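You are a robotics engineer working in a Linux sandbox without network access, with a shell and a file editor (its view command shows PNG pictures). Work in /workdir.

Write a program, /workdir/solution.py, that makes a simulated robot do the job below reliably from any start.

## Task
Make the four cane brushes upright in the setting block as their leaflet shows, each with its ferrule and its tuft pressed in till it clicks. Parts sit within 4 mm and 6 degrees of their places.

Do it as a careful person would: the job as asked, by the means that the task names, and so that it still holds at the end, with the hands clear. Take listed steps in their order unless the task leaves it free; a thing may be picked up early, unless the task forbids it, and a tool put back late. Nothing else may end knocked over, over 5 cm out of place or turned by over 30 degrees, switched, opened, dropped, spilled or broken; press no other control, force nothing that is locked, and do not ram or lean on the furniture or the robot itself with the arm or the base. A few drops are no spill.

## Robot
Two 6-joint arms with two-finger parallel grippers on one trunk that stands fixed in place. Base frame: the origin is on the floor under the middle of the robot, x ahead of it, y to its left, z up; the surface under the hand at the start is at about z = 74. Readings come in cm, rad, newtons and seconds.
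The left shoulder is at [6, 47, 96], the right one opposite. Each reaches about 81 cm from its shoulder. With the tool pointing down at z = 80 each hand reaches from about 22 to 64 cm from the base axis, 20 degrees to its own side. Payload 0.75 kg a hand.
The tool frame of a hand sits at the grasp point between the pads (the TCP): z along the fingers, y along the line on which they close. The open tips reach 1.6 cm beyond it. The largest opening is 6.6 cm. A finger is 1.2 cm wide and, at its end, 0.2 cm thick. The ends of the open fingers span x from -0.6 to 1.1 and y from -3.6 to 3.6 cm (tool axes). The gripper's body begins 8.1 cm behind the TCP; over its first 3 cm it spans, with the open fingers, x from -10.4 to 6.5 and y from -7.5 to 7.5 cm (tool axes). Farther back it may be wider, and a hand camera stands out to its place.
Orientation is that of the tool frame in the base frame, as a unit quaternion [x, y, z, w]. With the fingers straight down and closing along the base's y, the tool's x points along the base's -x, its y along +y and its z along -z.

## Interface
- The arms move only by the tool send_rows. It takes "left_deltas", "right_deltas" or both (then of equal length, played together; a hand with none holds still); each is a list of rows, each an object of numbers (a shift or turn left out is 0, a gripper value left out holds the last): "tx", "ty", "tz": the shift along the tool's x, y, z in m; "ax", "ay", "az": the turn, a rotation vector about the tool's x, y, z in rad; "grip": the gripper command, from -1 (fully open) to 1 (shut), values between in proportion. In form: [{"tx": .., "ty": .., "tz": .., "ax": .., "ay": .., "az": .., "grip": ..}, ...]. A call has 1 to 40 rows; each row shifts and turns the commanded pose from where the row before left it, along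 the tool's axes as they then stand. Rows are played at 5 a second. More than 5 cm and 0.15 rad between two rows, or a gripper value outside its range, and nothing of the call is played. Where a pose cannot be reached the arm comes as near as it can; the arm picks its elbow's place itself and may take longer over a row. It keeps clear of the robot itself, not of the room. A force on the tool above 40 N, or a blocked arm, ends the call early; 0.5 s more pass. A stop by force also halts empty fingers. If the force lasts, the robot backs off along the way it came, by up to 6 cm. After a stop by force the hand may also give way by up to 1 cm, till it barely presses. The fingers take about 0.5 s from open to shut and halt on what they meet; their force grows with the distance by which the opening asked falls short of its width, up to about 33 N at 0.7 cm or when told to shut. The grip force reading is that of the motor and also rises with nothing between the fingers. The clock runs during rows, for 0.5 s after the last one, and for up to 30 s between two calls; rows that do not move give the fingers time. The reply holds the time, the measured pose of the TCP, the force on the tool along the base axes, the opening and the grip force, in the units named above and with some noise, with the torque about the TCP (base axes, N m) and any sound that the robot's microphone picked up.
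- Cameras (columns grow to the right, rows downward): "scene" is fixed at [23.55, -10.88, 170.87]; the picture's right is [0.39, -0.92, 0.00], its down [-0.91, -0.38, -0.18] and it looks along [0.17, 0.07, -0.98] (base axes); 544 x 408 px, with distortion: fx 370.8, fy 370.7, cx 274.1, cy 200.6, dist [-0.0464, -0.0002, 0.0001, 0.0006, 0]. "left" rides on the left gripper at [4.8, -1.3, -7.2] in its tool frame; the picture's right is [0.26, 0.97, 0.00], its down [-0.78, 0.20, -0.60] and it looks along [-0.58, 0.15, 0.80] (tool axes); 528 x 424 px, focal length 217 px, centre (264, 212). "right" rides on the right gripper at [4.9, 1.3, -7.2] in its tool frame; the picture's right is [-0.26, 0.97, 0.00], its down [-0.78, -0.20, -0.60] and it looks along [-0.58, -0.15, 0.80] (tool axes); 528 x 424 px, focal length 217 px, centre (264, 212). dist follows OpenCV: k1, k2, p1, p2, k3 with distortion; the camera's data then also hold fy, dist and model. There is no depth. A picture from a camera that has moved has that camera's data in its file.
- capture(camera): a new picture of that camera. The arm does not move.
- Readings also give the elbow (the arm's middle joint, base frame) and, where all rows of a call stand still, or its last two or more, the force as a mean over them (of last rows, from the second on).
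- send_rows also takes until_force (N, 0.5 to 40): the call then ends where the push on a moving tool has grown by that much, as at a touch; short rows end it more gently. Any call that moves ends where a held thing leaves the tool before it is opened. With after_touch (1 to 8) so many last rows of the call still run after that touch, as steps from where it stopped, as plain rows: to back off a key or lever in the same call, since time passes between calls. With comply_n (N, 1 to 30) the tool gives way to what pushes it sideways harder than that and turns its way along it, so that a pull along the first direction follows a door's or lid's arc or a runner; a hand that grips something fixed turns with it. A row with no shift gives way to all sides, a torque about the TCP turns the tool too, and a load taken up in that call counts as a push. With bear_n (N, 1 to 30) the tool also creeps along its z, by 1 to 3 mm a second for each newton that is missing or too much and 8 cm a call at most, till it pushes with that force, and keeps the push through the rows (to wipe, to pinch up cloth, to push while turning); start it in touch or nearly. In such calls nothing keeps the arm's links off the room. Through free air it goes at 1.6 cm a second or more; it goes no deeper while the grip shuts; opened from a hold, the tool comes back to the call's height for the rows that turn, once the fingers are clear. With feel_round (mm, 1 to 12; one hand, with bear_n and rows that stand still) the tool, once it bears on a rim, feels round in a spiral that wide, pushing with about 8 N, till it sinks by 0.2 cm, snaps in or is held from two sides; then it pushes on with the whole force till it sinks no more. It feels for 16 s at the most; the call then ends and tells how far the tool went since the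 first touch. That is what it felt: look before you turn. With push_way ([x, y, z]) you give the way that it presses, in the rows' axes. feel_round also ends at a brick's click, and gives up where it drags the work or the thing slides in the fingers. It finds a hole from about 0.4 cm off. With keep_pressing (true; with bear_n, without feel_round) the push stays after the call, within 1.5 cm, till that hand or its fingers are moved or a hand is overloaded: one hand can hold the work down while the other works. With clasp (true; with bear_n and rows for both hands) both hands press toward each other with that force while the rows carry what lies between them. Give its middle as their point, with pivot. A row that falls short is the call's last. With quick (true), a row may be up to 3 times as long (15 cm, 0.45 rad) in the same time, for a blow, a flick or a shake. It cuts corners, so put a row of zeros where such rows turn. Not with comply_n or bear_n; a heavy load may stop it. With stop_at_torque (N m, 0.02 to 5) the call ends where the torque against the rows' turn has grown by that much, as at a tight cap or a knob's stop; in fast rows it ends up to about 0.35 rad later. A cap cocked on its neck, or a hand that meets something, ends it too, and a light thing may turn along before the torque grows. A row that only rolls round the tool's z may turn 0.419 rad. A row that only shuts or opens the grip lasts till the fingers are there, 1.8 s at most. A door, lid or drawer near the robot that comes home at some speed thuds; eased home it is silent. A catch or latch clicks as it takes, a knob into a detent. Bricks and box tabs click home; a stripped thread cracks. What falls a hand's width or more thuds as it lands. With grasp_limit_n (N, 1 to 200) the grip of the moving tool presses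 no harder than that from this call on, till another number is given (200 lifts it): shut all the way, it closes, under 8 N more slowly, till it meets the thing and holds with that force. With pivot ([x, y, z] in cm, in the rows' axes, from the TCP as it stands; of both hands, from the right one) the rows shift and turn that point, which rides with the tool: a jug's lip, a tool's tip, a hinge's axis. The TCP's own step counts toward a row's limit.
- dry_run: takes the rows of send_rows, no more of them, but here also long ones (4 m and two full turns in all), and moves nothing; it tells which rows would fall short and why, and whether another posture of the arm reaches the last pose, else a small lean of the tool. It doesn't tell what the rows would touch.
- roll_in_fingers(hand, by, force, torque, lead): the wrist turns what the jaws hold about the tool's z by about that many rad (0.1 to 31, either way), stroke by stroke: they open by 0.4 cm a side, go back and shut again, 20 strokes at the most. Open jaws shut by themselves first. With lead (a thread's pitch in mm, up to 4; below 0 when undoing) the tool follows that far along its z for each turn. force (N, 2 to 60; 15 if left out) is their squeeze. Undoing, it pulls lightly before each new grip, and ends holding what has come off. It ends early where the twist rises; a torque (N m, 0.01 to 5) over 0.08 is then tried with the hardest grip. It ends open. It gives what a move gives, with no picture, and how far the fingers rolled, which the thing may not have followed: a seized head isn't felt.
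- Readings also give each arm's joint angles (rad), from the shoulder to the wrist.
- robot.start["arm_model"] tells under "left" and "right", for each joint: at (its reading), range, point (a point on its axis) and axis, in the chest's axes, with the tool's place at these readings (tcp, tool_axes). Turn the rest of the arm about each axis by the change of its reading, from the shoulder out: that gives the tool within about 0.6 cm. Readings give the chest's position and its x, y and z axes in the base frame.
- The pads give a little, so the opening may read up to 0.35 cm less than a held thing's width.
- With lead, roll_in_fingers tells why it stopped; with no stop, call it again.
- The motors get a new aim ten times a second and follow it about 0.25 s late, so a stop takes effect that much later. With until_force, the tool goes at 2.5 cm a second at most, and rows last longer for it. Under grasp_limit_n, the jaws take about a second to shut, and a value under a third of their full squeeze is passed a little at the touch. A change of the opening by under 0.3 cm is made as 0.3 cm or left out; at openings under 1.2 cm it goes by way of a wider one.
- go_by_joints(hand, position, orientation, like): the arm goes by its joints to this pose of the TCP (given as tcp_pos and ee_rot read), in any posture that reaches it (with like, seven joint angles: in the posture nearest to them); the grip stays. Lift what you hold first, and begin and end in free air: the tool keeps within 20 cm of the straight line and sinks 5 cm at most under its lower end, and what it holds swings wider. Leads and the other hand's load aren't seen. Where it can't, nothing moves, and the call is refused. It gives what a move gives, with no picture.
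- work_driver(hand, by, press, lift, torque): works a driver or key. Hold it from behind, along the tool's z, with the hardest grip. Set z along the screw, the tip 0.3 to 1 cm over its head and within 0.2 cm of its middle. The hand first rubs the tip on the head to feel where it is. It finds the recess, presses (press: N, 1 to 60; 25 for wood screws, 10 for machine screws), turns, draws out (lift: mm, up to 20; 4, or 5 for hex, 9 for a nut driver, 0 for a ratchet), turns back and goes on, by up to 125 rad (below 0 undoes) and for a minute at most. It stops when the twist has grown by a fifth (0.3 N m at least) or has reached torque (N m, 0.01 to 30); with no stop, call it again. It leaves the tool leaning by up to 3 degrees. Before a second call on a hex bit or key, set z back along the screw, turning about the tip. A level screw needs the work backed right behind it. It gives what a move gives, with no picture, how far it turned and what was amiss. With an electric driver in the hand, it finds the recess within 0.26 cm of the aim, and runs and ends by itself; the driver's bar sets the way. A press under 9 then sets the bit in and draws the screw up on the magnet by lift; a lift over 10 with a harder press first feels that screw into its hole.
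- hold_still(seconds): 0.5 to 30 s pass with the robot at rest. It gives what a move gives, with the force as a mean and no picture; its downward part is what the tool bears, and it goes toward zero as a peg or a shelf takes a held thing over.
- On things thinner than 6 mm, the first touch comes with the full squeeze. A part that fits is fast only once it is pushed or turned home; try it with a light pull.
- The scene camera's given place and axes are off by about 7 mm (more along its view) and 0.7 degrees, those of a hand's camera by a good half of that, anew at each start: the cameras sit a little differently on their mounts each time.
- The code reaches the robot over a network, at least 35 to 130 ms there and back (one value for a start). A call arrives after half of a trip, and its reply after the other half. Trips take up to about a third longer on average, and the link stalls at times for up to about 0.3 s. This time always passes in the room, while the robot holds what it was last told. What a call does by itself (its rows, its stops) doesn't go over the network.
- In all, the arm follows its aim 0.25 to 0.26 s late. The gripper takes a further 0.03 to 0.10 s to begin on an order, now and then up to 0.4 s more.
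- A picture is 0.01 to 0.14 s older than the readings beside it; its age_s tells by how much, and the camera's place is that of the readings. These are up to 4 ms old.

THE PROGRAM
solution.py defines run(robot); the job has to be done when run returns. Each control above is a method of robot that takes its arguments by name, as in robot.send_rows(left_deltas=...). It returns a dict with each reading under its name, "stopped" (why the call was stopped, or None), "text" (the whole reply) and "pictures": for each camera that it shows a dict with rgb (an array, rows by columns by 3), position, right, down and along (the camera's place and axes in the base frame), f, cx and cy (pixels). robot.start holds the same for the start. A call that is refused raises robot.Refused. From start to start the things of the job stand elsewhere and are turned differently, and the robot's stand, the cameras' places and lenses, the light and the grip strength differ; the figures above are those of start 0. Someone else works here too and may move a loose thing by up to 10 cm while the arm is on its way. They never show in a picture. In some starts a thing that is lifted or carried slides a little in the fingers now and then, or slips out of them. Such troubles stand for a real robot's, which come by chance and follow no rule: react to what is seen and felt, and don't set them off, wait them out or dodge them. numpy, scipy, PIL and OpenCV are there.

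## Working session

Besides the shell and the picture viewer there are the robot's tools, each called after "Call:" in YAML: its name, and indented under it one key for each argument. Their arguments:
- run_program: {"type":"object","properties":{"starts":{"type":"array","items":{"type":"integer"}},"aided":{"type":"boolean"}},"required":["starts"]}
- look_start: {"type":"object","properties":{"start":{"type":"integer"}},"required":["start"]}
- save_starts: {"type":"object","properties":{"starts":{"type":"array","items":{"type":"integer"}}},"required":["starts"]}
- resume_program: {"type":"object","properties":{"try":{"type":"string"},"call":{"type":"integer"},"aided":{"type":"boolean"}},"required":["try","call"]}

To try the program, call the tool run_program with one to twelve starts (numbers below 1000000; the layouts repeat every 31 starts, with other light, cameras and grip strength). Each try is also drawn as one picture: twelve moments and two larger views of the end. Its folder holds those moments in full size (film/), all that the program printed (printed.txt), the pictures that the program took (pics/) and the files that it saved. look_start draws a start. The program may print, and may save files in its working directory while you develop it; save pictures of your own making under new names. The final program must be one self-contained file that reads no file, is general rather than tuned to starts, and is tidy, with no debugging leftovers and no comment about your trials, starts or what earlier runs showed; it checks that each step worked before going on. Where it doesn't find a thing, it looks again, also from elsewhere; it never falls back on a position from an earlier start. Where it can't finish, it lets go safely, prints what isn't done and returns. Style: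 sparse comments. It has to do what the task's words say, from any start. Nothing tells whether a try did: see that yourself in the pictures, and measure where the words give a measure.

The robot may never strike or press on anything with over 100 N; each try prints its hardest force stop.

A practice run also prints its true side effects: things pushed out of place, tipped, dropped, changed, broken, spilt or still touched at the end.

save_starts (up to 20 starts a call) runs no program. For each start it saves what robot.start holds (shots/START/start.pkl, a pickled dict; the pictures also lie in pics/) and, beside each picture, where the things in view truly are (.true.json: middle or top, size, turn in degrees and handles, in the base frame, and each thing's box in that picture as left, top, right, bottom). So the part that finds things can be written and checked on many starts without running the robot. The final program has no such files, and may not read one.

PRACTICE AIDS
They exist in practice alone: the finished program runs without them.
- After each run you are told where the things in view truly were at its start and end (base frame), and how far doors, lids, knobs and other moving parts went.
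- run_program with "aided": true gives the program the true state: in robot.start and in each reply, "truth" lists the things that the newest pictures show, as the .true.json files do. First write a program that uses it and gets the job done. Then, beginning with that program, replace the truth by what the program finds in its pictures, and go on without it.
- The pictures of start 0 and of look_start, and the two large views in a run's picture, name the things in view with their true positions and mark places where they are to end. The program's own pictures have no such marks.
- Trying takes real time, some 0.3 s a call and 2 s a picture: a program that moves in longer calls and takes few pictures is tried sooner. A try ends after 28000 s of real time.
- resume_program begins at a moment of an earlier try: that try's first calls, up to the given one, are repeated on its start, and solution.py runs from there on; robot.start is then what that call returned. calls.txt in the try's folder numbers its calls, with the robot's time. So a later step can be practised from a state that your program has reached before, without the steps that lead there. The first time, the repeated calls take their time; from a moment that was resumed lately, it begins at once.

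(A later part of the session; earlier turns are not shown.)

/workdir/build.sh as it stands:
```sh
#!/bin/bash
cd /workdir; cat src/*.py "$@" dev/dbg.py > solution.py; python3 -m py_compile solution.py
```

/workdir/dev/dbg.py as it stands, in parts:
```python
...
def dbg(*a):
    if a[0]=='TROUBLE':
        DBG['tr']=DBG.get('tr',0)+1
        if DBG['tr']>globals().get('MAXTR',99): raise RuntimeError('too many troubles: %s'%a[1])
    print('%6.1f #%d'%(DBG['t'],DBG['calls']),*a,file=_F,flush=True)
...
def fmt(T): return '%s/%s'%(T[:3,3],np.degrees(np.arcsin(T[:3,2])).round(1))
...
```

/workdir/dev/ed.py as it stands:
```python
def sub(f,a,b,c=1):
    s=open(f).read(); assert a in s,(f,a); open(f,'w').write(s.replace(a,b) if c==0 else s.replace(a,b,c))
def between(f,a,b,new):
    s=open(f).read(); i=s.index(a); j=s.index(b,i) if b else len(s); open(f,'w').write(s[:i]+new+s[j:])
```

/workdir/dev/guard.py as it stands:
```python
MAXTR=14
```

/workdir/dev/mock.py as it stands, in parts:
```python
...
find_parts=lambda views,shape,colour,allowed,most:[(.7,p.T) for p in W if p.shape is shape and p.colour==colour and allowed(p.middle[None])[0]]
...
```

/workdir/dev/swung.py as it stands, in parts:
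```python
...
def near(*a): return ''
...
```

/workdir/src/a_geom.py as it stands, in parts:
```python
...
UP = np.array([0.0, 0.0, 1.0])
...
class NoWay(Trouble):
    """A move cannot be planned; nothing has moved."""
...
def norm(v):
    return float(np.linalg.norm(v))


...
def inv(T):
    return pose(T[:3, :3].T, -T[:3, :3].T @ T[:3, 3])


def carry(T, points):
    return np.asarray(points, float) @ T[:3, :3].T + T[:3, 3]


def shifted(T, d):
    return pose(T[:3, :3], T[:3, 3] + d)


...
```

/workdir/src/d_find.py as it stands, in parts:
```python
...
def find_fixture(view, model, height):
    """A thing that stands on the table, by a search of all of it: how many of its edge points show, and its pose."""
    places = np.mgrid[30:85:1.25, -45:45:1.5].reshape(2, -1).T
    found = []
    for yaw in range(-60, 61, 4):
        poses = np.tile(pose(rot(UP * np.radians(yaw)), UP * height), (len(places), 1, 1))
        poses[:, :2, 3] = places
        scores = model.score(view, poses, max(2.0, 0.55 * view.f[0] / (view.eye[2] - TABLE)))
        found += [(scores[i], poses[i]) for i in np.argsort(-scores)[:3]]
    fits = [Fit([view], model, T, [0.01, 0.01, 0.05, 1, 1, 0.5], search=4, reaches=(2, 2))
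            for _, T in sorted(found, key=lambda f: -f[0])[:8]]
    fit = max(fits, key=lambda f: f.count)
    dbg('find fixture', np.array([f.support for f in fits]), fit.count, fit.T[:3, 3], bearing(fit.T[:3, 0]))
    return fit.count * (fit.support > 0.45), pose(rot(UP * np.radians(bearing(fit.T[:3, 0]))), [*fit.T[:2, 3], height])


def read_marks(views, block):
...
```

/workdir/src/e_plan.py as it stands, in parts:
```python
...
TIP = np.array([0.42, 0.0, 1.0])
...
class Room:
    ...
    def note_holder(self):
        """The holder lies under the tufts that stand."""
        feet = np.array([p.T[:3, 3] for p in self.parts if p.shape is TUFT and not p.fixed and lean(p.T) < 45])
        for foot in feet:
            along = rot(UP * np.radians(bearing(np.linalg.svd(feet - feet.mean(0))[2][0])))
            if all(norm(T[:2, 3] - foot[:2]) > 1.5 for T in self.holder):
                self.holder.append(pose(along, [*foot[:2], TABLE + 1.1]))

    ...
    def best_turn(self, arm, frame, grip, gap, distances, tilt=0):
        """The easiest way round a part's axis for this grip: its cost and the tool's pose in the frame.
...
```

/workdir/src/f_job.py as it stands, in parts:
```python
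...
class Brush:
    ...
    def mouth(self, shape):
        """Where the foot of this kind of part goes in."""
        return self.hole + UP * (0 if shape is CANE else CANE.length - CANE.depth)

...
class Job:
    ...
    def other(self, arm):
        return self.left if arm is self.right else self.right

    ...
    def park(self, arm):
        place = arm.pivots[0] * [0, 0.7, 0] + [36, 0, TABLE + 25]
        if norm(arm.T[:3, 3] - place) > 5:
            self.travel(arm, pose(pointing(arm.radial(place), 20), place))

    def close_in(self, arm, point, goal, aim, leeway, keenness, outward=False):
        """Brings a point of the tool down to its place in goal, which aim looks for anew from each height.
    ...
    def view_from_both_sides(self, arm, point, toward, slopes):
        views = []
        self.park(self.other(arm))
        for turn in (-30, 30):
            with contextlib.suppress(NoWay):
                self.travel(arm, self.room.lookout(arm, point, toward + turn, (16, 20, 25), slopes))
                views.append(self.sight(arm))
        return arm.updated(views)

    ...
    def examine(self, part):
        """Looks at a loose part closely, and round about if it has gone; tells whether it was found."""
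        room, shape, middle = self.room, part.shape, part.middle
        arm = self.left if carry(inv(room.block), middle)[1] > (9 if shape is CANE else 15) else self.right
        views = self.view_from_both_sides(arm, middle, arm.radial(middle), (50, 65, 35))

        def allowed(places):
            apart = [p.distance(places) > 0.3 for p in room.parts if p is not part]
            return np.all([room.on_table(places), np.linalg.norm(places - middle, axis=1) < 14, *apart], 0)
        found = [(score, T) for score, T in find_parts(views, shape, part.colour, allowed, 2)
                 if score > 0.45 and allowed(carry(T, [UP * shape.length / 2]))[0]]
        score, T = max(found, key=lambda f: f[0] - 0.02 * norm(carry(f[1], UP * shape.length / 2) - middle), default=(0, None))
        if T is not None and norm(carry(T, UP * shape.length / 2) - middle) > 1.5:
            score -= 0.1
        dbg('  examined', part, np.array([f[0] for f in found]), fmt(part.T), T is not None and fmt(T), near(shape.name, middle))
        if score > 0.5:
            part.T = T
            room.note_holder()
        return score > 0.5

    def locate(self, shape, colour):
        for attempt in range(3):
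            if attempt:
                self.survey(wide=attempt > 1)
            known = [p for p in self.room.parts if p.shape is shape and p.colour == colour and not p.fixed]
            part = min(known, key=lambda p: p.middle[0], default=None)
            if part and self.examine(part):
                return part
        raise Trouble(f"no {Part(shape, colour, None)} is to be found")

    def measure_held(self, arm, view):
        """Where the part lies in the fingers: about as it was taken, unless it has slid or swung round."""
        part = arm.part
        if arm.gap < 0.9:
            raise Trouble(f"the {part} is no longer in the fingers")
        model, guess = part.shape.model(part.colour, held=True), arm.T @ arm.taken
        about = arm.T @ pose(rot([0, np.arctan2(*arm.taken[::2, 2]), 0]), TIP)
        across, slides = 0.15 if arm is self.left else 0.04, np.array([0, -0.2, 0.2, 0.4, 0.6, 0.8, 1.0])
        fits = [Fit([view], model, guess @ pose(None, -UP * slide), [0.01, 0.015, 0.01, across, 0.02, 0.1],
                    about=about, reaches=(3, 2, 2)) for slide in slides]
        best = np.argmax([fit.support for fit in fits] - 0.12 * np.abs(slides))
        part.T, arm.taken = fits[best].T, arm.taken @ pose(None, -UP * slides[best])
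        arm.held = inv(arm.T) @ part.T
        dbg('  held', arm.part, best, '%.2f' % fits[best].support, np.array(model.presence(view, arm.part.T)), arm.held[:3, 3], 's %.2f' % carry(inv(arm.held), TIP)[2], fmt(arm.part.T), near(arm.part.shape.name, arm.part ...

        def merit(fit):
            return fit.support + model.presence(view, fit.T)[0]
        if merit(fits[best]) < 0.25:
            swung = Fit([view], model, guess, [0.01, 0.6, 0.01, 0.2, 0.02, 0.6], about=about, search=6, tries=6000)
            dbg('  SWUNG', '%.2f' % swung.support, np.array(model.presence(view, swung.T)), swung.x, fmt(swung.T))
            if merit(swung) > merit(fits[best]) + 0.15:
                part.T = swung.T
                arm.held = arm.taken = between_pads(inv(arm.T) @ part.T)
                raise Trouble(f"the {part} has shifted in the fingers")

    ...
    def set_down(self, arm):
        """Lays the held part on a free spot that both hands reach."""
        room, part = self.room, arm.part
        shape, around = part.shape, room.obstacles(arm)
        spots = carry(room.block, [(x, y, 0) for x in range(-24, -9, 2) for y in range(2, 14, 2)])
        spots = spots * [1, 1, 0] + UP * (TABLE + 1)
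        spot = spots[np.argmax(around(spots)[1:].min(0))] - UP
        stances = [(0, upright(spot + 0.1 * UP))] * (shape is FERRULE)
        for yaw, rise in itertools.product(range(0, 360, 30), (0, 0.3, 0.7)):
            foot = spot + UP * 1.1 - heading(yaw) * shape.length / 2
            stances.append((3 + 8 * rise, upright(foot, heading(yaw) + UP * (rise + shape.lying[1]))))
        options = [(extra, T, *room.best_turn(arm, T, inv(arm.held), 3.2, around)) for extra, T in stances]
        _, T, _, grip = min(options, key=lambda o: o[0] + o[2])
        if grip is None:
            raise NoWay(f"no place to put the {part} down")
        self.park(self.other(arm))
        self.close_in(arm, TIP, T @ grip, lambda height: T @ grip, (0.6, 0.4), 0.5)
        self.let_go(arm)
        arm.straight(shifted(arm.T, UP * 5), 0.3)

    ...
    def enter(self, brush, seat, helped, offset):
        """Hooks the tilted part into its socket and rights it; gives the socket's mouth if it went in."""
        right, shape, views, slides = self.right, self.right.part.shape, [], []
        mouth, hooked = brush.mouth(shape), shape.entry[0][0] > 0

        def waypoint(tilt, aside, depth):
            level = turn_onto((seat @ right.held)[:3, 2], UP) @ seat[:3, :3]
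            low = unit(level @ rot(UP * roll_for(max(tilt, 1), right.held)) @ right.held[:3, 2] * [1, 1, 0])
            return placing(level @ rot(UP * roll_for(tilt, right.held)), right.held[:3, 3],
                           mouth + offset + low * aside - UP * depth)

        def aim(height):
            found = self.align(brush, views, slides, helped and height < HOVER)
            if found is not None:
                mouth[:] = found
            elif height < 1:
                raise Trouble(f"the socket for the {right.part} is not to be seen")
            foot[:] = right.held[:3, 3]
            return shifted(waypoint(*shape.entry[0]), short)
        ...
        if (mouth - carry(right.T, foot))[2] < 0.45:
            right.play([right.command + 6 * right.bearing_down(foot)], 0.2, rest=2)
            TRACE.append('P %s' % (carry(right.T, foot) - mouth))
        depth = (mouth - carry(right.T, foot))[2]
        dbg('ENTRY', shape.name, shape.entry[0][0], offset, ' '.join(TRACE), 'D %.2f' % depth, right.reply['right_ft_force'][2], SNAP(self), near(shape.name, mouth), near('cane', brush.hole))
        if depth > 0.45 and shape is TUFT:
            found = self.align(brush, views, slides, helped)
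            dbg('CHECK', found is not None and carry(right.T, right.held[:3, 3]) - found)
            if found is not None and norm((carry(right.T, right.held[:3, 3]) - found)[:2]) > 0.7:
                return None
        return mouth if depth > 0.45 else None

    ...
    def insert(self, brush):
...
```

```bash
cd /workdir && cat > /tmp/e2.py <<'E'
import sys; sys.path.insert(0,'dev')
from ed import *
J='src/f_job.py'
between(J,'''        found = [(score, T) for score, T in find_parts(views, shape, part.colour, allowed, 2)''','''    def locate(''','''        found = []
        for score, T in find_parts(views, shape, part.colour, allowed, 2):
            place = carry(T, [UP * shape.length / 2])
            if allowed(place)[0]:
                found.append((score - 0.02 * min(norm(place - middle), 7), T))
        score, T = max(found, key=lambda f: f[0], default=(0, None))
        dbg('  examined', part, np.array([f[0] for f in found]), fmt(part.T), T is not None and fmt(T), near(shape.name, middle))
        if score > 0.4:
            part.T = T
            room.note_holder()
        return score > 0.4

''')
sub(J,"if merit(swung) > merit(fits[best]) + 0.15:","if merit(swung) > 0.55:")
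sub(J,"found)[:2]) > 0.7:","found)[:2]) > 0.9:")
sub(J,'''        right, shape, views, slides = self.right, self.right.part.shape, [], []
''','''        right, shape, views, slides, seen = self.right, self.right.part.shape, [], [], []
''')
sub(J,'''                mouth[:] = found
            elif height < 1:
''','''                mouth[:] = found
                seen.append(height)
            elif height < 1 and not seen:
''')
between(J,'''        options = [(extra, T, *room.best_turn(arm, T, inv(arm.held), 3.2, around))''','''        self.park(self.other(arm))
        self.close_in(arm, TIP, T @ grip, lambda''','''        for lift in (0, 0.7, 1.5, 2.5):
            options = [(extra, shifted(T, UP * lift)) for extra, T in stances]
            options = [(extra, T, *room.best_turn(arm, T, inv(arm.held), 3.2, around)) for extra, T in options]
            _, T, _, grip = min(options, key=lambda o: o[0] + o[2])
            if grip is not None:
                break
        else:
            raise NoWay(f"no place to put the {part} down")
''')
E
python3 /tmp/e2.py && ./build.sh && (time python3 dev/mock.py 3 2>&1 | tail -5); cat dev/mock.py | head -70
```

```text
  return _methods._mean(a, axis=axis, dtype=dtype,
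numpy/_core/_methods.py:136: RuntimeWarning: invalid value encountered in divide
  ret = um.true_divide(
All four brushes are made.
robot 1164 s, cpu 64 s
"""python3 dev/mock.py START [drop rate]: runs solution.py on a kinematic fake with oracle vision"""
import sys,os,pickle,json,glob,time
S=int(sys.argv[1]); RATE=float(sys.argv[2]) if len(sys.argv)>2 else 0
src=open('/workdir/solution.py').read(); os.makedirs('/workdir/runs/off%d'%S,exist_ok=True); os.chdir('/workdir/runs/off%d'%S)
exec(compile(src,'solution.py','exec')); cv2.setNumThreads(1); cv2.imwrite=lambda *a:0
rng=np.random.default_rng(S); B=pose(None,[60.7,-8,BLOCK_TOP]); W=[]; th={}
for f in glob.glob(f'/workdir/shots/{S}/pics/*.true.json'):
    d=json.load(open(f))
    for t in (d if isinstance(d,list) else d['things']): th[t['name'],tuple(t['centre'])]=t
for t in th.values():
    n=t['name']; k=(CANE,n.split('-')[0]) if 'bound' in n else (FERRULE,'') if 'ferrule' in n else (TUFT,n.split()[0]) if n.endswith('tuft') else None
    if k: a=heading(t['yaw']+90) if t['tilt']>45 else UP; W.append(Part(*k,upright(np.array(t['centre'])-a*k[0].length/2,a)))
class Fake:
    class Refused(Exception): pass
    def __init__(s):
        s.start=pickle.load(open(f'/workdir/shots/{S}/start.pkl','rb')); s.A={k:Arm(s,k) for k in ('left','right')}; s.t=0; s.hold={}
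        for a in s.A.values(): a.c=a.q.copy()
    def reply(s,text='',stopped=None):
        r=dict(text=text,stopped=stopped,time_s=s.t)
        for k,a in s.A.items():
            T=a.T; r.update({k+'_joint angles':np.insert(a.q,2,0),k+'_finger_gap':a.gap,k+'_tcp_pos':T[:3,3],k+'_ee_rot':Rotation.from_matrix(T[:3,:3]).as_quat(),k+'_ft_force':[0,0,0]})
        return r
    def go_by_joints(s,hand,position,orientation,like):
        a=s.A[hand]; a.q=np.array(like)[JOINTS]; a.c=a.q.copy(); return s.reply()
    def fall(s,p):
        for y in HOLES:
            seat=Brush('red',carry(B,[0,y,0])).seat(p.shape)
            if norm((p.T[:3,3]-seat[:3,3])[:2])<.4 and p.T[2,3]<seat[2,3]+p.shape.depth-.3: p.T=shifted(seat,UP*.5*(rng.random()<RATE*10)); return
        st=p.shape.stances[0] if p.shape is FERRULE and lean(p.T)<10 and p.T[2,3]<75 else p.shape.stances[1+rng.integers(35)]
        m=p.middle; m[0]=min(m[0],51); p.T=shifted(st,(m-carry(st,UP*p.shape.length/2))*[1,1,0])
    def send_rows(s,**k):
        (side,rows),=k.items(); side=side[:-7]; a=s.A[side]; T=a.chain(a.c)[0]; text=''; assert 0<len(rows)<=40
        for r in rows:
            v=np.array([r.get(x,0) for x in ROW_KEYS]); assert norm(v[:3])<=.05 and norm(v[3:])<=.15,v
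            T=T@pose(rot(v[3:]),v[:3]*100); c=a.unchain(T,a.c); assert c is not None; c=2*c-a.unchain(a.chain(c)[0],c); c+=a.unchain(T,c)-a.unchain(a.chain(c)[0],c); a.c=c; s.t+=.2
            lo,hi=(a.lead(w*np.ones(6),c) for w in (-1,1)); a.q=np.clip(a.q,c-hi,c-lo)
        s.t+=.5; g=(1-rows[-1]['grip'])/2*6.6
        if side in s.hold:
            p,H=s.hold[side]; z0=p.T[2,3]; p.T=a.T@H
            for y in HOLES:
                seat=Brush('red',carry(B,[0,y,0])).seat(p.shape); d=seat[:3,3]-p.T[:3,3]
                if norm(d[:2])<1.3 and abs(d[2])<6 and lean(p.T)<12 and d[2]>-p.shape.depth+.5:
                    q=a.posture(shifted(a.T,np.r_[d[:2],max(d[2],0)]),a.q); a.q=q if q is not None else a.q; p.T=a.T@H
            if p.shape is TUFT and z0>83.45>p.T[2,3] and abs(p.T[0,3]-60.7)<.5: text='heard: snap'
            slip=len(rows)>3 and rng.random()<RATE and len(s.hold)==1
            if g>2 or slip:
                del s.hold[side]
                if not any(h[0] is p for h in s.hold.values()): s.fall(p)
                if slip: a.gap=0; a.c=a.q.copy(); return s.reply(stopped='stopped: the held thing left the tool')
        elif g<1 and a.gap>2:
            for p in W:
                if p.distance(carry(a.T,TIP)[None])[0]<.01: s.hold[side]=(p,inv(a.T)@p.T)
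        a.gap=1.7 if side in s.hold else g
        return s.reply(text)
    def capture(s,camera):
        p=dict(s.start['pictures'][camera],rgb=np.zeros((64,64,3),np.uint8))
        if camera!='scene': a=s.A[camera]; C=a.T@a.given_mount; p.update(position=C[:3,3],right=C[:3,0],down=C[:3,1],along=C[:3,2])
        return dict(s.reply(),pictures={camera:p})
def closest(T): return min(W,key=lambda p:min(norm(P[:3,3]-T[:3,3]) for P in p.poses))
class Fit:
    def __init__(s,views,model,guess,spread,**k):
        s.T=guess; s.support=.7; s.count=50; s.x=np.zeros(6); s.information=np.eye(6); p=closest(guess)
        if isinstance(model,Turned) and model.bands[0][0]<5 and norm(p.T[:3,3]-guess[:3,3])<.8: s.T=shifted(guess,p.T[:3,3]-guess[:3,3])
Turned.presence=lambda s,v,T:(.6*any(norm(P[:3,3]-T[:3,3])<.8 for P in closest(T).poses),1)
LF=pose(None,[68,0 if S==21 else -8,74.5]); find_fixture=lambda v,m,h:(200,B if m is BLOCK else LF); read_marks=lambda v,b:dict(enumerate(TUFT_FOR)); Arm.calibrate=lambda s:True
find_parts=lambda views,shape,colour,allowed,most:[(.7,p.T) for p in W if p.shape is shape and p.colour==colour and allowed(p.middle[None])[0]]
t=time.time(); R=Fake(); run(R); print('robot %.0f s, cpu %.0f s'%(R.t,time.time()-t)); os.system('grep -A14 Traceback dbg.txt | tail -14')
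real	1m4.860s
user	1m4.598s
sys	0m0.201s
```

```bash
cd /workdir && cp -r src old/src_034 && ./build.sh dev/guard.py
```

```text
(no output)
```

Call:
run_program:
  starts: [93,94,95,96,97,98,99,100,101,102,103,116]
  aided: false

```text
start 93: the program ran to its end; ended at 1488 s after 930 calls; force stops 0; side effects: none; picture: runs/034_start93/film.png
truly, at the start (base frame, cm): red-bound cane middle [51.4, 13.9, 75.5], turned 145.0 degrees; blue-bound cane middle [44.0, 19.2, 75.5], turned 145.0 degrees; copper ferrule middle [43.3, -9.8, 74.9], turned -88.0 degrees; black-bound cane middle [55.1, 11.2, 75.5], turned 145.0 degrees; copper ferrule middle [44.7, -3.7, 74.9], turned -127.0 degrees; white-bound cane middle [47.7, 16.5, 75.5], turned 145.0 degrees; copper ferrule middle [51.6, -20.6, 74.9], turned -80.0 degrees; flax tuft middle [48.3, -30.7, 79.0], turned -106.0 degrees; iris leaf tuft middle [38.4, -27.7, 79.0], turned -106.0 degrees; pine needle tuft middle [53.3, -32.1, 79.0], turned -106.0 degrees; coconut fibre tuft middle [43.3, -29.2, 79.0], turned -106.0 degrees; tuft holder middle [45.8, -29.9, 75.1], turned -106.0 degrees; cane rest middle [49.4, 15.3, 74.6], turned -126.0 degrees; black thumb nut middle [45.2, -46.1, 74.8], turned -90.0 degrees; black thumb nut middle [50.8, -46.1, 74.8], turned -90.0 degrees; black thumb nut middle [45.2, -51.5, 74.8], turned -90.0 degrees
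truly, at the end (base frame, cm): red-bound cane middle [60.7, 1.0, 79.7], turned -163.0 degrees; copper ferrule middle [60.7, -17.0, 83.9], turned -97.0 degrees; blue-bound cane middle [60.7, -5.0, 79.7], turned -147.0 degrees; copper ferrule middle [60.7, 1.0, 83.9], turned -89.0 degrees; black-bound cane middle [60.7, -11.0, 79.7], turned -132.0 degrees; copper ferrule middle [60.7, -4.9, 83.9], turned -133.0 degrees; white-bound cane middle [60.7, -17.0, 79.7], turned -92.0 degrees; copper ferrule middle [60.7, -11.0, 83.9], turned -41.0 degrees; flax tuft middle [60.7, 1.0, 87.7], turned -89.0 degrees; iris leaf tuft middle [60.7, -5.0, 87.7], turned -74.0 degrees; pine needle tuft middle [60.7, -11.0, 87.7], turned -90.0 degrees; coconut fibre tuft middle [60.7, -17.0, 87.7], turned -34.0 degrees; tuft holder middle [45.5, -30.3, 75.1], turned -105.0 degrees; black thumb nut middle [45.2, -46.1, 74.8], turned -90.0 degrees; black thumb nut middle [50.8, -46.1, 74.8], turned -90.0 degrees; black thumb nut middle [45.2, -51.5, 74.8], turned -90.0 degrees
All four brushes are made.

start 94: the program ran to its end; ended at 1783 s after 1088 calls; force stops 0; side effects: none; picture: runs/034_start94/film.png
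truly, at the start (base frame, cm): red-bound cane middle [54.2, 15.3, 75.5], turned 168.0 degrees; copper ferrule middle [53.2, -8.9, 74.9], turned -62.0 degrees; blue-bound cane middle [45.3, 17.4, 75.5], turned 168.0 degrees; copper ferrule middle [44.2, -1.6, 74.9], turned -86.0 degrees; black-bound cane middle [58.7, 14.3, 75.5], turned 168.0 degrees; copper ferrule middle [43.7, -6.0, 74.9], turned -92.0 degrees; white-bound cane middle [49.7, 16.4, 75.5], turned 168.0 degrees; copper ferrule middle [53.5, -18.0, 74.9], turned -64.0 degrees; flax tuft middle [47.5, -28.2, 79.0], turned -80.0 degrees; iris leaf tuft middle [37.2, -30.1, 79.0], turned -80.0 degrees; pine needle tuft middle [52.6, -27.3, 79.0], turned -80.0 degrees; coconut fibre tuft middle [42.4, -29.1, 79.0], turned -80.0 degrees; tuft holder middle [44.9, -28.7, 75.1], turned -80.0 degrees; cane rest middle [51.8, 15.9, 74.6], turned -103.0 degrees; black thumb nut middle [45.2, -46.1, 74.8], turned -90.0 degrees; black thumb nut middle [50.8, -46.1, 74.8], turned -90.0 degrees
truly, at the end (base frame, cm): red-bound cane middle [60.7, 1.0, 79.7], turned -5.0 degrees; copper ferrule middle [60.7, -10.9, 83.9], turned -80.0 degrees; blue-bound cane middle [60.7, -5.0, 79.7], turned -96.0 degrees; copper ferrule middle [60.8, -5.0, 83.9], turned -96.0 degrees; black-bound cane middle [60.7, -11.0, 79.7], turned -92.0 degrees; copper ferrule middle [60.7, 1.1, 83.9], turned -90.0 degrees; white-bound cane middle [60.7, -17.0, 79.7], turned -72.0 degrees; copper ferrule middle [60.7, -17.0, 83.9], turned -40.0 degrees; flax tuft middle [60.7, 1.0, 87.7], turned -70.0 degrees; iris leaf tuft middle [60.7, -5.0, 87.7], turned -79.0 degrees; pine needle tuft middle [60.7, -11.0, 87.7], turned -77.0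 degrees; coconut fibre tuft middle [60.7, -17.0, 87.7], turned -12.0 degrees; tuft holder middle [44.9, -28.6, 75.1], turned -80.0 degrees; black thumb nut middle [45.2, -46.1, 74.8], turned -90.0 degrees; black thumb nut middle [50.8, -46.1, 74.8], turned -90.0 degrees; black thumb nut middle [45.2, -51.5, 74.8], turned -90.0 degrees
Trouble with the red brush: the left arm stopped in row 2 (left hand): the held thing left the tool; the commanded pose is now the measured one.
Trouble with the red brush: the red cane is not where it was.
Trouble with the red brush: the red cane is not where it was.
All four brushes are made.

start 95: the program ran to its end; ended at 1501 s after 942 calls; force stops 0; side effects: none; picture: runs/034_start95/film.png
truly, at the start (base frame, cm): red-bound cane middle [49.4, 13.4, 75.5], turned 161.0 degrees; copper ferrule middle [53.9, 2.9, 74.9], turned -54.0 degrees; blue-bound cane middle [40.8, 16.4, 75.5], turned 161.0 degrees; copper ferrule middle [43.5, -10.4, 74.9], turned -127.0 degrees; black-bound cane middle [53.8, 11.8, 75.5], turned 161.0 degrees; copper ferrule middle [46.2, 2.3, 74.9], turned -74.0 degrees; white-bound cane middle [45.1, 14.9, 75.5], turned 161.0 degrees; copper ferrule middle [48.7, -13.0, 74.9], turned -121.0 degrees; flax tuft middle [54.8, -31.7, 79.0], turned -113.0 degrees; iris leaf tuft middle [45.3, -27.5, 79.0], turned -113.0 degrees; pine needle tuft middle [59.6, -33.7, 79.0], turned -113.0 degrees; coconut fibre tuft middle [50.1, -29.6, 79.0], turned -113.0 degrees; cane rest middle [47.1, 14.2, 74.6], turned -110.0 degrees; tuft holder middle [52.5, -30.6, 75.1], turned -113.0 degrees; black thumb nut middle [45.2, -46.1, 74.8], turned -90.0 degrees
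truly, at the end (base frame, cm): red-bound cane middle [60.7, 1.0, 79.7], turned -114.0 degrees; copper ferrule middle [60.7, -16.9, 83.9], turned -85.0 degrees; blue-bound cane middle [60.7, -4.9, 79.7], turned -100.0 degrees; copper ferrule middle [60.7, 1.0, 83.9], turned -144.0 degrees; black-bound cane middle [60.7, -11.0, 79.7], turned -121.0 degrees; copper ferrule middle [60.8, -4.9, 83.9], turned -92.0 degrees; white-bound cane middle [60.7, -17.0, 79.7], turned -74.0 degrees; copper ferrule middle [60.7, -10.9, 83.9], turned -140.0 degrees; flax tuft middle [60.7, 1.0, 87.7], turned -88.0 degrees; iris leaf tuft middle [60.7, -4.9, 87.7], turned -96.0 degrees; pine needle tuft middle [60.7, -11.0, 87.7], turned -100.0 degrees; coconut fibre tuft middle [60.7, -17.0, 87.7], turned -73.0 degrees; tuft holder middle [52.0, -30.7, 75.1], turned -113.0 degrees; black thumb nut middle [45.2, -46.1, 74.8], turned -90.0 degrees; black thumb nut middle [50.8, -46.1, 74.8], turned -90.0 degrees; black thumb nut middle [45.2, -51.5, 74.8], turned -90.0 degrees
All four brushes are made.

start 96: the program ran to its end; ended at 1561 s after 989 calls; force stops 0; side effects: none; picture: runs/034_start96/film.png
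truly, at the start (base frame, cm): red-bound cane middle [48.9, 14.6, 75.5], turned -143.0 degrees; copper ferrule middle [52.4, -1.0, 74.9], turned -54.0 degrees; blue-bound cane middle [41.5, 9.1, 75.5], turned -143.0 degrees; copper ferrule middle [53.5, -11.1, 74.9], turned -127.0 degrees; black-bound cane middle [52.5, 17.3, 75.5], turned -143.0 degrees; copper ferrule middle [44.4, -12.3, 74.9], turned -88.0 degrees; white-bound cane middle [45.2, 11.8, 75.5], turned -143.0 degrees; copper ferrule middle [42.6, -6.1, 74.9], turned -118.0 degrees; flax tuft middle [61.8, -34.2, 79.0], turned -111.0 degrees; iris leaf tuft middle [52.1, -30.4, 79.0], turned -111.0 degrees; pine needle tuft middle [66.6, -36.1, 79.0], turned -111.0 degrees; coconut fibre tuft middle [56.9, -32.3, 79.0], turned -111.0 degrees; cane rest middle [46.8, 13.1, 74.6], turned -53.0 degrees; tuft holder middle [59.4, -33.3, 75.1], turned -111.0 degrees; black thumb nut middle [45.2, -46.1, 74.8], turned -90.0 degrees; black thumb nut middle [50.8, -46.1, 74.8], turned -90.0 degrees
truly, at the end (base frame, cm): red-bound cane middle [60.7, 1.0, 79.7], turned -137.0 degrees; copper ferrule middle [60.7, -10.9, 83.9], turned -64.0 degrees; blue-bound cane middle [60.7, -4.9, 79.7], turned -144.0 degrees; copper ferrule middle [60.8, -17.0, 83.9], turned -144.0 degrees; black-bound cane middle [60.7, -11.0, 79.7], turned -84.0 degrees; copper ferrule middle [60.7, -4.9, 83.9], turned -111.0 degrees; white-bound cane middle [60.7, -17.0, 79.7], turned -80.0 degrees; copper ferrule middle [60.7, 1.1, 83.9], turned -125.0 degrees; flax tuft middle [60.7, 1.0, 87.7], turned -79.0 degrees; iris leaf tuft middle [60.7, -4.9, 87.7], turned -88.0 degrees; pine needle tuft middle [60.7, -11.0, 87.7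], turned -98.0 degrees; coconut fibre tuft middle [60.7, -17.0, 87.7], turned -72.0 degrees; black thumb nut middle [45.2, -46.1, 74.8], turned -90.0 degrees; black thumb nut middle [50.8, -46.1, 74.8], turned -90.0 degrees; black thumb nut middle [45.2, -51.5, 74.8], turned -90.0 degrees; cane rest middle [46.8, 13.1, 74.6], turned -53.0 degrees
All four brushes are made.

start 97: the program ran to its end; ended at 3990 s after 2514 calls; force stops 1, the hardest at 40 N; side effects: none; picture: runs/034_start97/film.png
truly, at the start (base frame, cm): red-bound cane middle [53.6, 15.1, 75.5], turned 176.0 degrees; copper ferrule middle [43.3, -4.4, 74.9], turned -77.0 degrees; blue-bound cane middle [44.4, 15.8, 75.5], turned 176.0 degrees; copper ferrule middle [51.9, -11.6, 74.9], turned -111.0 degrees; black-bound cane middle [58.2, 14.7, 75.5], turned 176.0 degrees; copper ferrule middle [48.4, -7.5, 74.9], turned -87.0 degrees; white-bound cane middle [49.0, 15.4, 75.5], turned 176.0 degrees; copper ferrule middle [42.4, -11.8, 74.9], turned -110.0 degrees; flax tuft middle [51.4, -26.5, 79.0], turned -107.0 degrees; iris leaf tuft middle [41.4, -23.5, 79.0], turned -107.0 degrees; pine needle tuft middle [56.4, -28.0, 79.0], turned -107.0 degrees; coconut fibre tuft middle [46.4, -25.0, 79.0], turned -107.0 degrees; tuft holder middle [48.9, -25.7, 75.1], turned -107.0 degrees; black thumb nut middle [45.2, -46.1, 74.8], turned -90.0 degrees; cane rest middle [51.1, 15.3, 74.6], turned -95.0 degrees; black thumb nut middle [45.2, -51.5, 74.8], turned -90.0 degrees
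truly, at the end (base frame, cm): red-bound cane middle [60.7, 1.0, 79.7], turned -116.0 degrees; copper ferrule middle [60.7, -4.9, 83.9], turned -77.0 degrees; blue-bound cane middle [60.7, -5.0, 79.7], turned -85.0 degrees; copper ferrule middle [60.8, -17.0, 83.9], turned -88.0 degrees; black-bound cane middle [60.7, -11.0, 79.7], turned -57.0 degrees; copper ferrule middle [60.7, -11.0, 83.9], turned -104.0 degrees; white-bound cane middle [60.7, -17.0, 79.7], turned -83.0 degrees; copper ferrule middle [60.7, 1.0, 83.9], turned -86.0 degrees; flax tuft middle [60.7, 1.0, 87.7], turned -74.0 degrees; iris leaf tuft middle [60.7, -5.0, 87.7], turned -93.0 degrees; pine needle tuft middle [60.7, -11.0, 87.7], turned -103.0 degrees; coconut fibre tuft middle [60.7, -17.0, 87.7], turned -66.0 degrees; tuft holder middle [48.6, -25.7, 75.1], turned -106.0 degrees; black thumb nut middle [45.2, -46.1, 74.8], turned -90.0 degrees; black thumb nut middle [50.8, -46.1, 74.8], turned -90.0 degrees; black thumb nut middle [45.2, -51.5, 74.8], turned -90.0 degrees
Trouble with the black brush: the pine tuft is not home yet.
Trouble with the black brush: the pine tuft is not home yet.
Trouble with the black brush: the pine tuft is not home yet.
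Trouble with the black brush: the pine tuft is not home yet.
Trouble with the black brush: the pine tuft is not home yet.
Trouble with the black brush: the pine tuft is not home yet.
Trouble with the black brush: the pine tuft is not home yet.
Trouble with the black brush: the pine tuft is not home yet.
Trouble with the black brush: the pine tuft is not home yet.
Trouble with the black brush: the pine tuft is not home yet.
Not done: the tuft of the black brush.

start 98: the program ran to its end; ended at 1465 s after 953 calls; force stops 0; side effects: none; picture: runs/034_start98/film.png
truly, at the start (base frame, cm): red-bound cane middle [54.1, 16.6, 75.5], turned -169.0 degrees; copper ferrule middle [43.3, -0.6, 74.9], turned -96.0 degrees; blue-bound cane middle [45.0, 15.1, 75.5], turned -169.0 degrees; copper ferrule middle [52.9, 4.0, 74.9], turned -57.0 degrees; black-bound cane middle [58.6, 17.4, 75.5], turned -169.0 degrees; copper ferrule middle [53.4, -7.8, 74.9], turned -75.0 degrees; white-bound cane middle [49.5, 15.8, 75.5], turned -169.0 degrees; copper ferrule middle [51.3, -17.5, 74.9], turned -63.0 degrees; flax tuft middle [45.4, -26.2, 79.0], turned -97.0 degrees; iris leaf tuft middle [35.1, -24.9, 79.0], turned -97.0 degrees; pine needle tuft middle [50.6, -26.8, 79.0], turned -97.0 degrees; coconut fibre tuft middle [40.2, -25.5, 79.0], turned -97.0 degrees; tuft holder middle [42.8, -25.8, 75.1], turned -97.0 degrees; cane rest middle [51.6, 16.2, 74.6], turned -80.0 degrees; black thumb nut middle [45.2, -46.1, 74.8], turned -90.0 degrees
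truly, at the end (base frame, cm): red-bound cane middle [60.7, 1.0, 79.7], turned -128.0 degrees; copper ferrule middle [60.7, 1.1, 83.9], turned -84.0 degrees; blue-bound cane middle [60.7, -5.0, 79.7], turned -76.0 degrees; copper ferrule middle [60.7, -11.0, 83.9], turned -79.0 degrees; black-bound cane middle [60.7, -11.0, 79.7], turned -59.0 degrees; copper ferrule middle [60.7, -16.9, 83.9], turned -97.0 degrees; white-bound cane middle [60.7, -17.0, 79.7], turned -73.0 degrees; copper ferrule middle [60.7, -5.0, 83.9], turned -14.0 degrees; flax tuft middle [60.7, 1.0, 87.7], turned -125.0 degrees; iris leaf tuft middle [60.7, -5.0, 87.7], turned -87.0 degrees; pine needle tuft middle [60.7, -11.0, 87.7], turned -89.0 degrees; coconut fibre tuft middle [60.7, -17.0, 87.7], turned -55.0 degrees; tuft holder middle [42.6, -25.8, 75.1], turned -96.0 degrees; black thumb nut middle [45.2, -46.1, 74.8], turned -90.0 degrees; black thumb nut middle [50.8, -46.1, 74.8], turned -90.0 degrees; black thumb nut middle [45.2, -51.5, 74.8], turned -90.0 degrees
All four brushes are made.

start 99: the program ran to its end; ended at 1655 s after 1083 calls; force stops 0; side effects: none; picture: runs/034_start99/film.png
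truly, at the start (base frame, cm): red-bound cane middle [57.0, 19.3, 75.5], turned -173.0 degrees; copper ferrule middle [52.1, 3.7, 74.9], turned -123.0 degrees; blue-bound cane middle [47.9, 18.3, 75.5], turned -173.0 degrees; copper ferrule middle [50.6, -3.1, 74.9], turned -70.0 degrees; black-bound cane middle [61.6, 19.9, 75.5], turned -173.0 degrees; copper ferrule middle [43.5, -11.9, 74.9], turned -94.0 degrees; white-bound cane middle [52.4, 18.8, 75.5], turned -173.0 degrees; copper ferrule middle [44.2, -3.4, 74.9], turned -84.0 degrees; flax tuft middle [44.8, -26.5, 79.0], turned -110.0 degrees; iris leaf tuft middle [35.1, -22.9, 79.0], turned -110.0 degrees; pine needle tuft middle [49.7, -28.3, 79.0], turned -110.0 degrees; coconut fibre tuft middle [39.9, -24.7, 79.0], turned -110.0 degrees; tuft holder middle [42.4, -25.6, 75.1], turned -110.0 degrees; black thumb nut middle [45.2, -46.1, 74.8], turned -90.0 degrees; black thumb nut middle [50.8, -46.1, 74.8], turned -90.0 degrees; cane rest middle [54.5, 19.1, 74.6], turned -83.0 degrees
truly, at the end (base frame, cm): red-bound cane middle [60.7, 1.0, 79.7], turned -78.0 degrees; copper ferrule middle [60.7, -17.0, 83.9], turned -146.0 degrees; blue-bound cane middle [60.7, -5.0, 79.7], turned -107.0 degrees; copper ferrule middle [60.7, -11.0, 83.9], turned -87.0 degrees; black-bound cane middle [60.7, -11.0, 79.7], turned -75.0 degrees; copper ferrule middle [60.7, 1.1, 83.9], turned -46.0 degrees; white-bound cane middle [60.7, -17.0, 79.7], turned -61.0 degrees; copper ferrule middle [60.7, -5.0, 83.9], turned -95.0 degrees; flax tuft middle [60.7, 1.0, 87.7], turned -123.0 degrees; iris leaf tuft middle [60.7, -5.0, 87.7], turned -87.0 degrees; pine needle tuft middle [60.7, -11.0, 87.7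], turned -95.0 degrees; coconut fibre tuft middle [60.7, -17.0, 87.7], turned -54.0 degrees; tuft holder middle [42.1, -25.6, 75.1], turned -110.0 degrees; black thumb nut middle [45.2, -46.1, 74.8], turned -90.0 degrees; black thumb nut middle [50.8, -46.1, 74.8], turned -90.0 degrees; black thumb nut middle [45.2, -51.5, 74.8], turned -90.0 degrees
Trouble with the blue brush: the right hand does not get to its place.
All four brushes are made.

start 100: the program ran to its end; ended at 1444 s after 928 calls; force stops 0; side effects: none; picture: runs/034_start100/film.png
truly, at the start (base frame, cm): red-bound cane middle [47.4, 14.4, 75.5], turned 171.0 degrees; copper ferrule middle [54.2, 2.8, 74.9], turned -67.0 degrees; blue-bound cane middle [38.4, 16.0, 75.5], turned 171.0 degrees; copper ferrule middle [49.0, -5.3, 74.9], turned -67.0 degrees; black-bound cane middle [52.0, 13.6, 75.5], turned 171.0 degrees; copper ferrule middle [53.2, -3.4, 74.9], turned -112.0 degrees; white-bound cane middle [42.9, 15.2, 75.5], turned 171.0 degrees; copper ferrule middle [60.1, -27.3, 74.9], turned -126.0 degrees; flax tuft middle [47.3, -26.9, 79.0], turned -67.0 degrees; iris leaf tuft middle [37.7, -31.0, 79.0], turned -67.0 degrees; pine needle tuft middle [52.1, -24.9, 79.0], turned -67.0 degrees; coconut fibre tuft middle [42.5, -29.0, 79.0], turned -67.0 degrees; tuft holder middle [44.9, -27.9, 75.1], turned -67.0 degrees; cane rest middle [45.0, 14.8, 74.6], turned -100.0 degrees; black thumb nut middle [45.2, -46.1, 74.8], turned -90.0 degrees; black thumb nut middle [50.8, -46.1, 74.8], turned -90.0 degrees
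truly, at the end (base frame, cm): red-bound cane middle [60.7, 1.0, 79.7], turned -145.0 degrees; copper ferrule middle [60.7, -11.0, 83.9], turned -91.0 degrees; blue-bound cane middle [60.7, -5.0, 79.7], turned -77.0 degrees; copper ferrule middle [60.8, 1.0, 83.9], turned -51.0 degrees; black-bound cane middle [60.7, -11.0, 79.7], turned -122.0 degrees; copper ferrule middle [60.7, -4.9, 83.9], turned -113.0 degrees; white-bound cane middle [60.7, -17.0, 79.7], turned -100.0 degrees; copper ferrule middle [60.7, -17.1, 83.9], turned 158.0 degrees; flax tuft middle [60.7, 1.0, 87.7], turned -59.0 degrees; iris leaf tuft middle [60.7, -5.0, 87.7], turned -59.0 degrees; pine needle tuft middle [60.7, -11.0, 87.7], turned -72.0 degrees; coconut fibre tuft middle [60.7, -17.0, 87.7], turned 8.0 degrees; tuft holder middle [44.9, -27.6, 75.1], turned -67.0 degrees; black thumb nut middle [45.2, -46.1, 74.8], turned -90.0 degrees; black thumb nut middle [50.8, -46.1, 74.8], turned -90.0 degrees; black thumb nut middle [45.2, -51.5, 74.8], turned -90.0 degrees
All four brushes are made.

start 101: the program ran to its end; ended at 1533 s after 995 calls; force stops 0; side effects: none; picture: runs/034_start101/film.png
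truly, at the start (base frame, cm): red-bound cane middle [50.1, 14.0, 75.5], turned 158.0 degrees; copper ferrule middle [45.5, 3.1, 74.9], turned -62.0 degrees; blue-bound cane middle [41.7, 17.6, 75.5], turned 158.0 degrees; copper ferrule middle [45.0, -1.0, 74.9], turned -60.0 degrees; black-bound cane middle [54.4, 12.1, 75.5], turned 158.0 degrees; copper ferrule middle [52.1, -10.4, 74.9], turned -114.0 degrees; white-bound cane middle [45.9, 15.8, 75.5], turned 158.0 degrees; copper ferrule middle [45.1, -8.4, 74.9], turned -54.0 degrees; flax tuft middle [65.2, -35.8, 79.0], turned -111.0 degrees; iris leaf tuft middle [55.5, -32.1, 79.0], turned -111.0 degrees; pine needle tuft middle [70.1, -37.7, 79.0], turned -111.0 degrees; coconut fibre tuft middle [60.4, -34.0, 79.0], turned -111.0 degrees; cane rest middle [47.8, 14.9, 74.6], turned -113.0 degrees
truly, at the end (base frame, cm): red-bound cane middle [60.7, 1.1, 79.7], turned -140.0 degrees; copper ferrule middle [60.7, -10.9, 83.9], turned -51.0 degrees; blue-bound cane middle [60.7, -5.0, 79.7], turned -85.0 degrees; copper ferrule middle [60.7, 1.1, 83.9], turned -52.0 degrees; black-bound cane middle [60.7, -10.9, 79.7], turned -78.0 degrees; copper ferrule middle [60.7, -16.9, 83.9], turned -133.0 degrees; white-bound cane middle [60.7, -17.0, 79.7], turned -95.0 degrees; copper ferrule middle [60.6, -5.0, 83.9], turned -65.0 degrees; flax tuft middle [60.7, 1.1, 87.7], turned -86.0 degrees; iris leaf tuft middle [60.7, -5.0, 87.7], turned -94.0 degrees; pine needle tuft middle [60.7, -10.9, 87.7], turned -86.0 degrees; coconut fibre tuft middle [60.7, -17.0, 87.7], turned -81.0 degrees; black thumb nut middle [45.2, -46.1, 74.8], turned -90.0 degrees; black thumb nut middle [50.8, -46.1, 74.8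], turned -90.0 degrees; black thumb nut middle [45.2, -51.5, 74.8], turned -90.0 degrees; cane rest middle [47.6, 15.0, 74.6], turned -113.0 degrees
Trouble with the blue brush: the ferrule is not where it was.
All four brushes are made.

start 102: the program ran to its end; ended at 1575 s after 984 calls; force stops 0; side effects: none; picture: runs/034_start102/film.png
truly, at the start (base frame, cm): red-bound cane middle [52.6, 15.4, 75.5], turned 158.0 degrees; copper ferrule middle [53.5, -0.1, 74.9], turned -82.0 degrees; blue-bound cane middle [44.1, 19.0, 75.5], turned 158.0 degrees; copper ferrule middle [50.4, -6.7, 74.9], turned -111.0 degrees; black-bound cane middle [56.8, 13.7, 75.5], turned 158.0 degrees; copper ferrule middle [53.5, -16.8, 74.9], turned -91.0 degrees; white-bound cane middle [48.4, 17.2, 75.5], turned 158.0 degrees; copper ferrule middle [47.2, -13.7, 74.9], turned -94.0 degrees; flax tuft middle [57.0, -30.0, 79.0], turned -94.0 degrees; iris leaf tuft middle [46.7, -29.2, 79.0], turned -94.0 degrees; pine needle tuft middle [62.2, -30.3, 79.0], turned -94.0 degrees; coconut fibre tuft middle [51.8, -29.6, 79.0], turned -94.0 degrees; tuft holder middle [54.4, -29.8, 75.1], turned -94.0 degrees; cane rest middle [50.3, 16.4, 74.6], turned -113.0 degrees; black thumb nut middle [45.2, -46.1, 74.8], turned -90.0 degrees; black thumb nut middle [50.8, -46.1, 74.8], turned -90.0 degrees
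truly, at the end (base frame, cm): red-bound cane middle [60.7, 1.0, 79.7], turned -121.0 degrees; copper ferrule middle [60.7, -11.0, 83.9], turned -100.0 degrees; blue-bound cane middle [60.7, -5.0, 79.7], turned -143.0 degrees; copper ferrule middle [60.8, -5.0, 83.9], turned -112.0 degrees; black-bound cane middle [60.7, -11.0, 79.7], turned -79.0 degrees; copper ferrule middle [60.7, -16.9, 83.9], turned -90.0 degrees; white-bound cane middle [60.7, -17.0, 79.7], turned -98.0 degrees; copper ferrule middle [60.7, 1.0, 83.9], turned -85.0 degrees; flax tuft middle [60.7, 1.0, 87.7], turned -68.0 degrees; iris leaf tuft middle [60.7, -5.0, 87.7], turned -87.0 degrees; pine needle tuft middle [60.7, -11.0, 87.7], turned -85.0 degrees; coconut fibre tuft middle [60.7, -17.0, 87.7], turned -53.0 degrees; black thumb nut middle [45.2, -46.1, 74.8], turned -90.0 degrees; tuft holder middle [54.2, -29.9, 75.1], turned -94.0 degrees; black thumb nut middle [50.8, -46.1, 74.8], turned -90.0 degrees; black thumb nut middle [45.2, -51.5, 74.8], turned -90.0 degrees
All four brushes are made.

start 103: the program ran to its end; ended at 1595 s after 1016 calls; force stops 0; side effects: none; picture: runs/034_start103/film.png
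truly, at the start (base frame, cm): red-bound cane middle [55.1, 15.7, 75.5], turned -144.0 degrees; copper ferrule middle [49.1, 1.3, 74.9], turned -123.0 degrees; blue-bound cane middle [47.5, 10.5, 75.5], turned -144.0 degrees; copper ferrule middle [44.9, -6.8, 74.9], turned -97.0 degrees; black-bound cane middle [58.9, 18.3, 75.5], turned -144.0 degrees; copper ferrule middle [49.7, -3.0, 74.9], turned -95.0 degrees; white-bound cane middle [51.3, 13.1, 75.5], turned -144.0 degrees; copper ferrule middle [44.9, -11.9, 74.9], turned -105.0 degrees; flax tuft middle [46.8, -29.9, 79.0], turned -102.0 degrees; iris leaf tuft middle [36.6, -27.7, 79.0], turned -102.0 degrees; pine needle tuft middle [51.8, -31.0, 79.0], turned -102.0 degrees; coconut fibre tuft middle [41.7, -28.8, 79.0], turned -102.0 degrees; cane rest middle [53.0, 14.3, 74.6], turned -55.0 degrees; tuft holder middle [44.2, -29.4, 75.1], turned -102.0 degrees
truly, at the end (base frame, cm): red-bound cane middle [60.7, 1.0, 79.7], turned -132.0 degrees; copper ferrule middle [60.7, -11.0, 83.9], turned -131.0 degrees; blue-bound cane middle [60.7, -5.0, 79.7], turned -115.0 degrees; copper ferrule middle [60.8, 1.1, 83.9], turned -89.0 degrees; black-bound cane middle [60.7, -11.0, 79.7], turned -70.0 degrees; copper ferrule middle [60.7, -17.0, 83.9], turned -95.0 degrees; white-bound cane middle [60.7, -17.0, 79.7], turned -82.0 degrees; copper ferrule middle [60.7, -5.0, 83.9], turned -102.0 degrees; flax tuft middle [60.7, 1.0, 87.7], turned -78.0 degrees; iris leaf tuft middle [60.7, -5.0, 87.7], turned -78.0 degrees; pine needle tuft middle [60.7, -11.0, 87.7], turned -94.0 degrees; coconut fibre tuft middle [60.7, -17.0, 87.7], turned -39.0 degrees; tuft holder middle [44.0, -29.5, 75.1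], turned -101.0 degrees; black thumb nut middle [45.2, -46.1, 74.8], turned -90.0 degrees; black thumb nut middle [50.8, -46.1, 74.8], turned -90.0 degrees; black thumb nut middle [45.2, -51.5, 74.8], turned -90.0 degrees
All four brushes are made.

start 116: the program ran to its end; ended at 1531 s after 977 calls; force stops 0; side effects: none; picture: runs/034_start116/film.png
truly, at the start (base frame, cm): red-bound cane middle [56.4, 17.9, 75.5], turned 162.0 degrees; copper ferrule middle [44.2, -12.5, 74.9], turned -113.0 degrees; blue-bound cane middle [47.7, 20.9, 75.5], turned 162.0 degrees; copper ferrule middle [54.3, -13.4, 74.9], turned -94.0 degrees; black-bound cane middle [60.8, 16.4, 75.5], turned 162.0 degrees; copper ferrule middle [50.2, -5.2, 74.9], turned -84.0 degrees; white-bound cane middle [52.1, 19.4, 75.5], turned 162.0 degrees; copper ferrule middle [49.5, -12.9, 74.9], turned -122.0 degrees; flax tuft middle [51.3, -32.6, 79.0], turned -104.0 degrees; iris leaf tuft middle [41.2, -30.0, 79.0], turned -104.0 degrees; pine needle tuft middle [56.3, -33.9, 79.0], turned -104.0 degrees; coconut fibre tuft middle [46.2, -31.3, 79.0], turned -104.0 degrees; cane rest middle [54.0, 18.7, 74.6], turned -109.0 degrees; tuft holder middle [48.7, -32.0, 75.1], turned -104.0 degrees
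truly, at the end (base frame, cm): red-bound cane middle [60.7, 1.0, 79.7], turned -148.0 degrees; copper ferrule middle [60.7, 1.0, 83.9], turned -99.0 degrees; blue-bound cane middle [60.7, -5.0, 79.7], turned -145.0 degrees; copper ferrule middle [60.8, -17.0, 83.9], turned -103.0 degrees; black-bound cane middle [60.7, -11.0, 79.7], turned -100.0 degrees; copper ferrule middle [60.7, -11.0, 83.9], turned -75.0 degrees; white-bound cane middle [60.7, -17.0, 79.7], turned -67.0 degrees; copper ferrule middle [60.7, -4.9, 83.9], turned -125.0 degrees; flax tuft middle [60.7, 1.0, 87.7], turned -59.0 degrees; iris leaf tuft middle [60.7, -5.0, 87.7], turned -66.0 degrees; pine needle tuft middle [60.7, -11.0, 87.7], turned -88.0 degrees; coconut fibre tuft middle [60.7, -17.0, 87.7], turned -88.0 degrees; tuft holder middle [48.4, -32.1, 75.1], turned -104.0 degrees; black thumb nut middle [45.2, -46.1, 74.8], turned -90.0 degrees; black thumb nut middle [50.8, -46.1, 74.8], turned -90.0 degrees; black thumb nut middle [45.2, -51.5, 74.8], turned -90.0 degrees
All four brushes are made.
```

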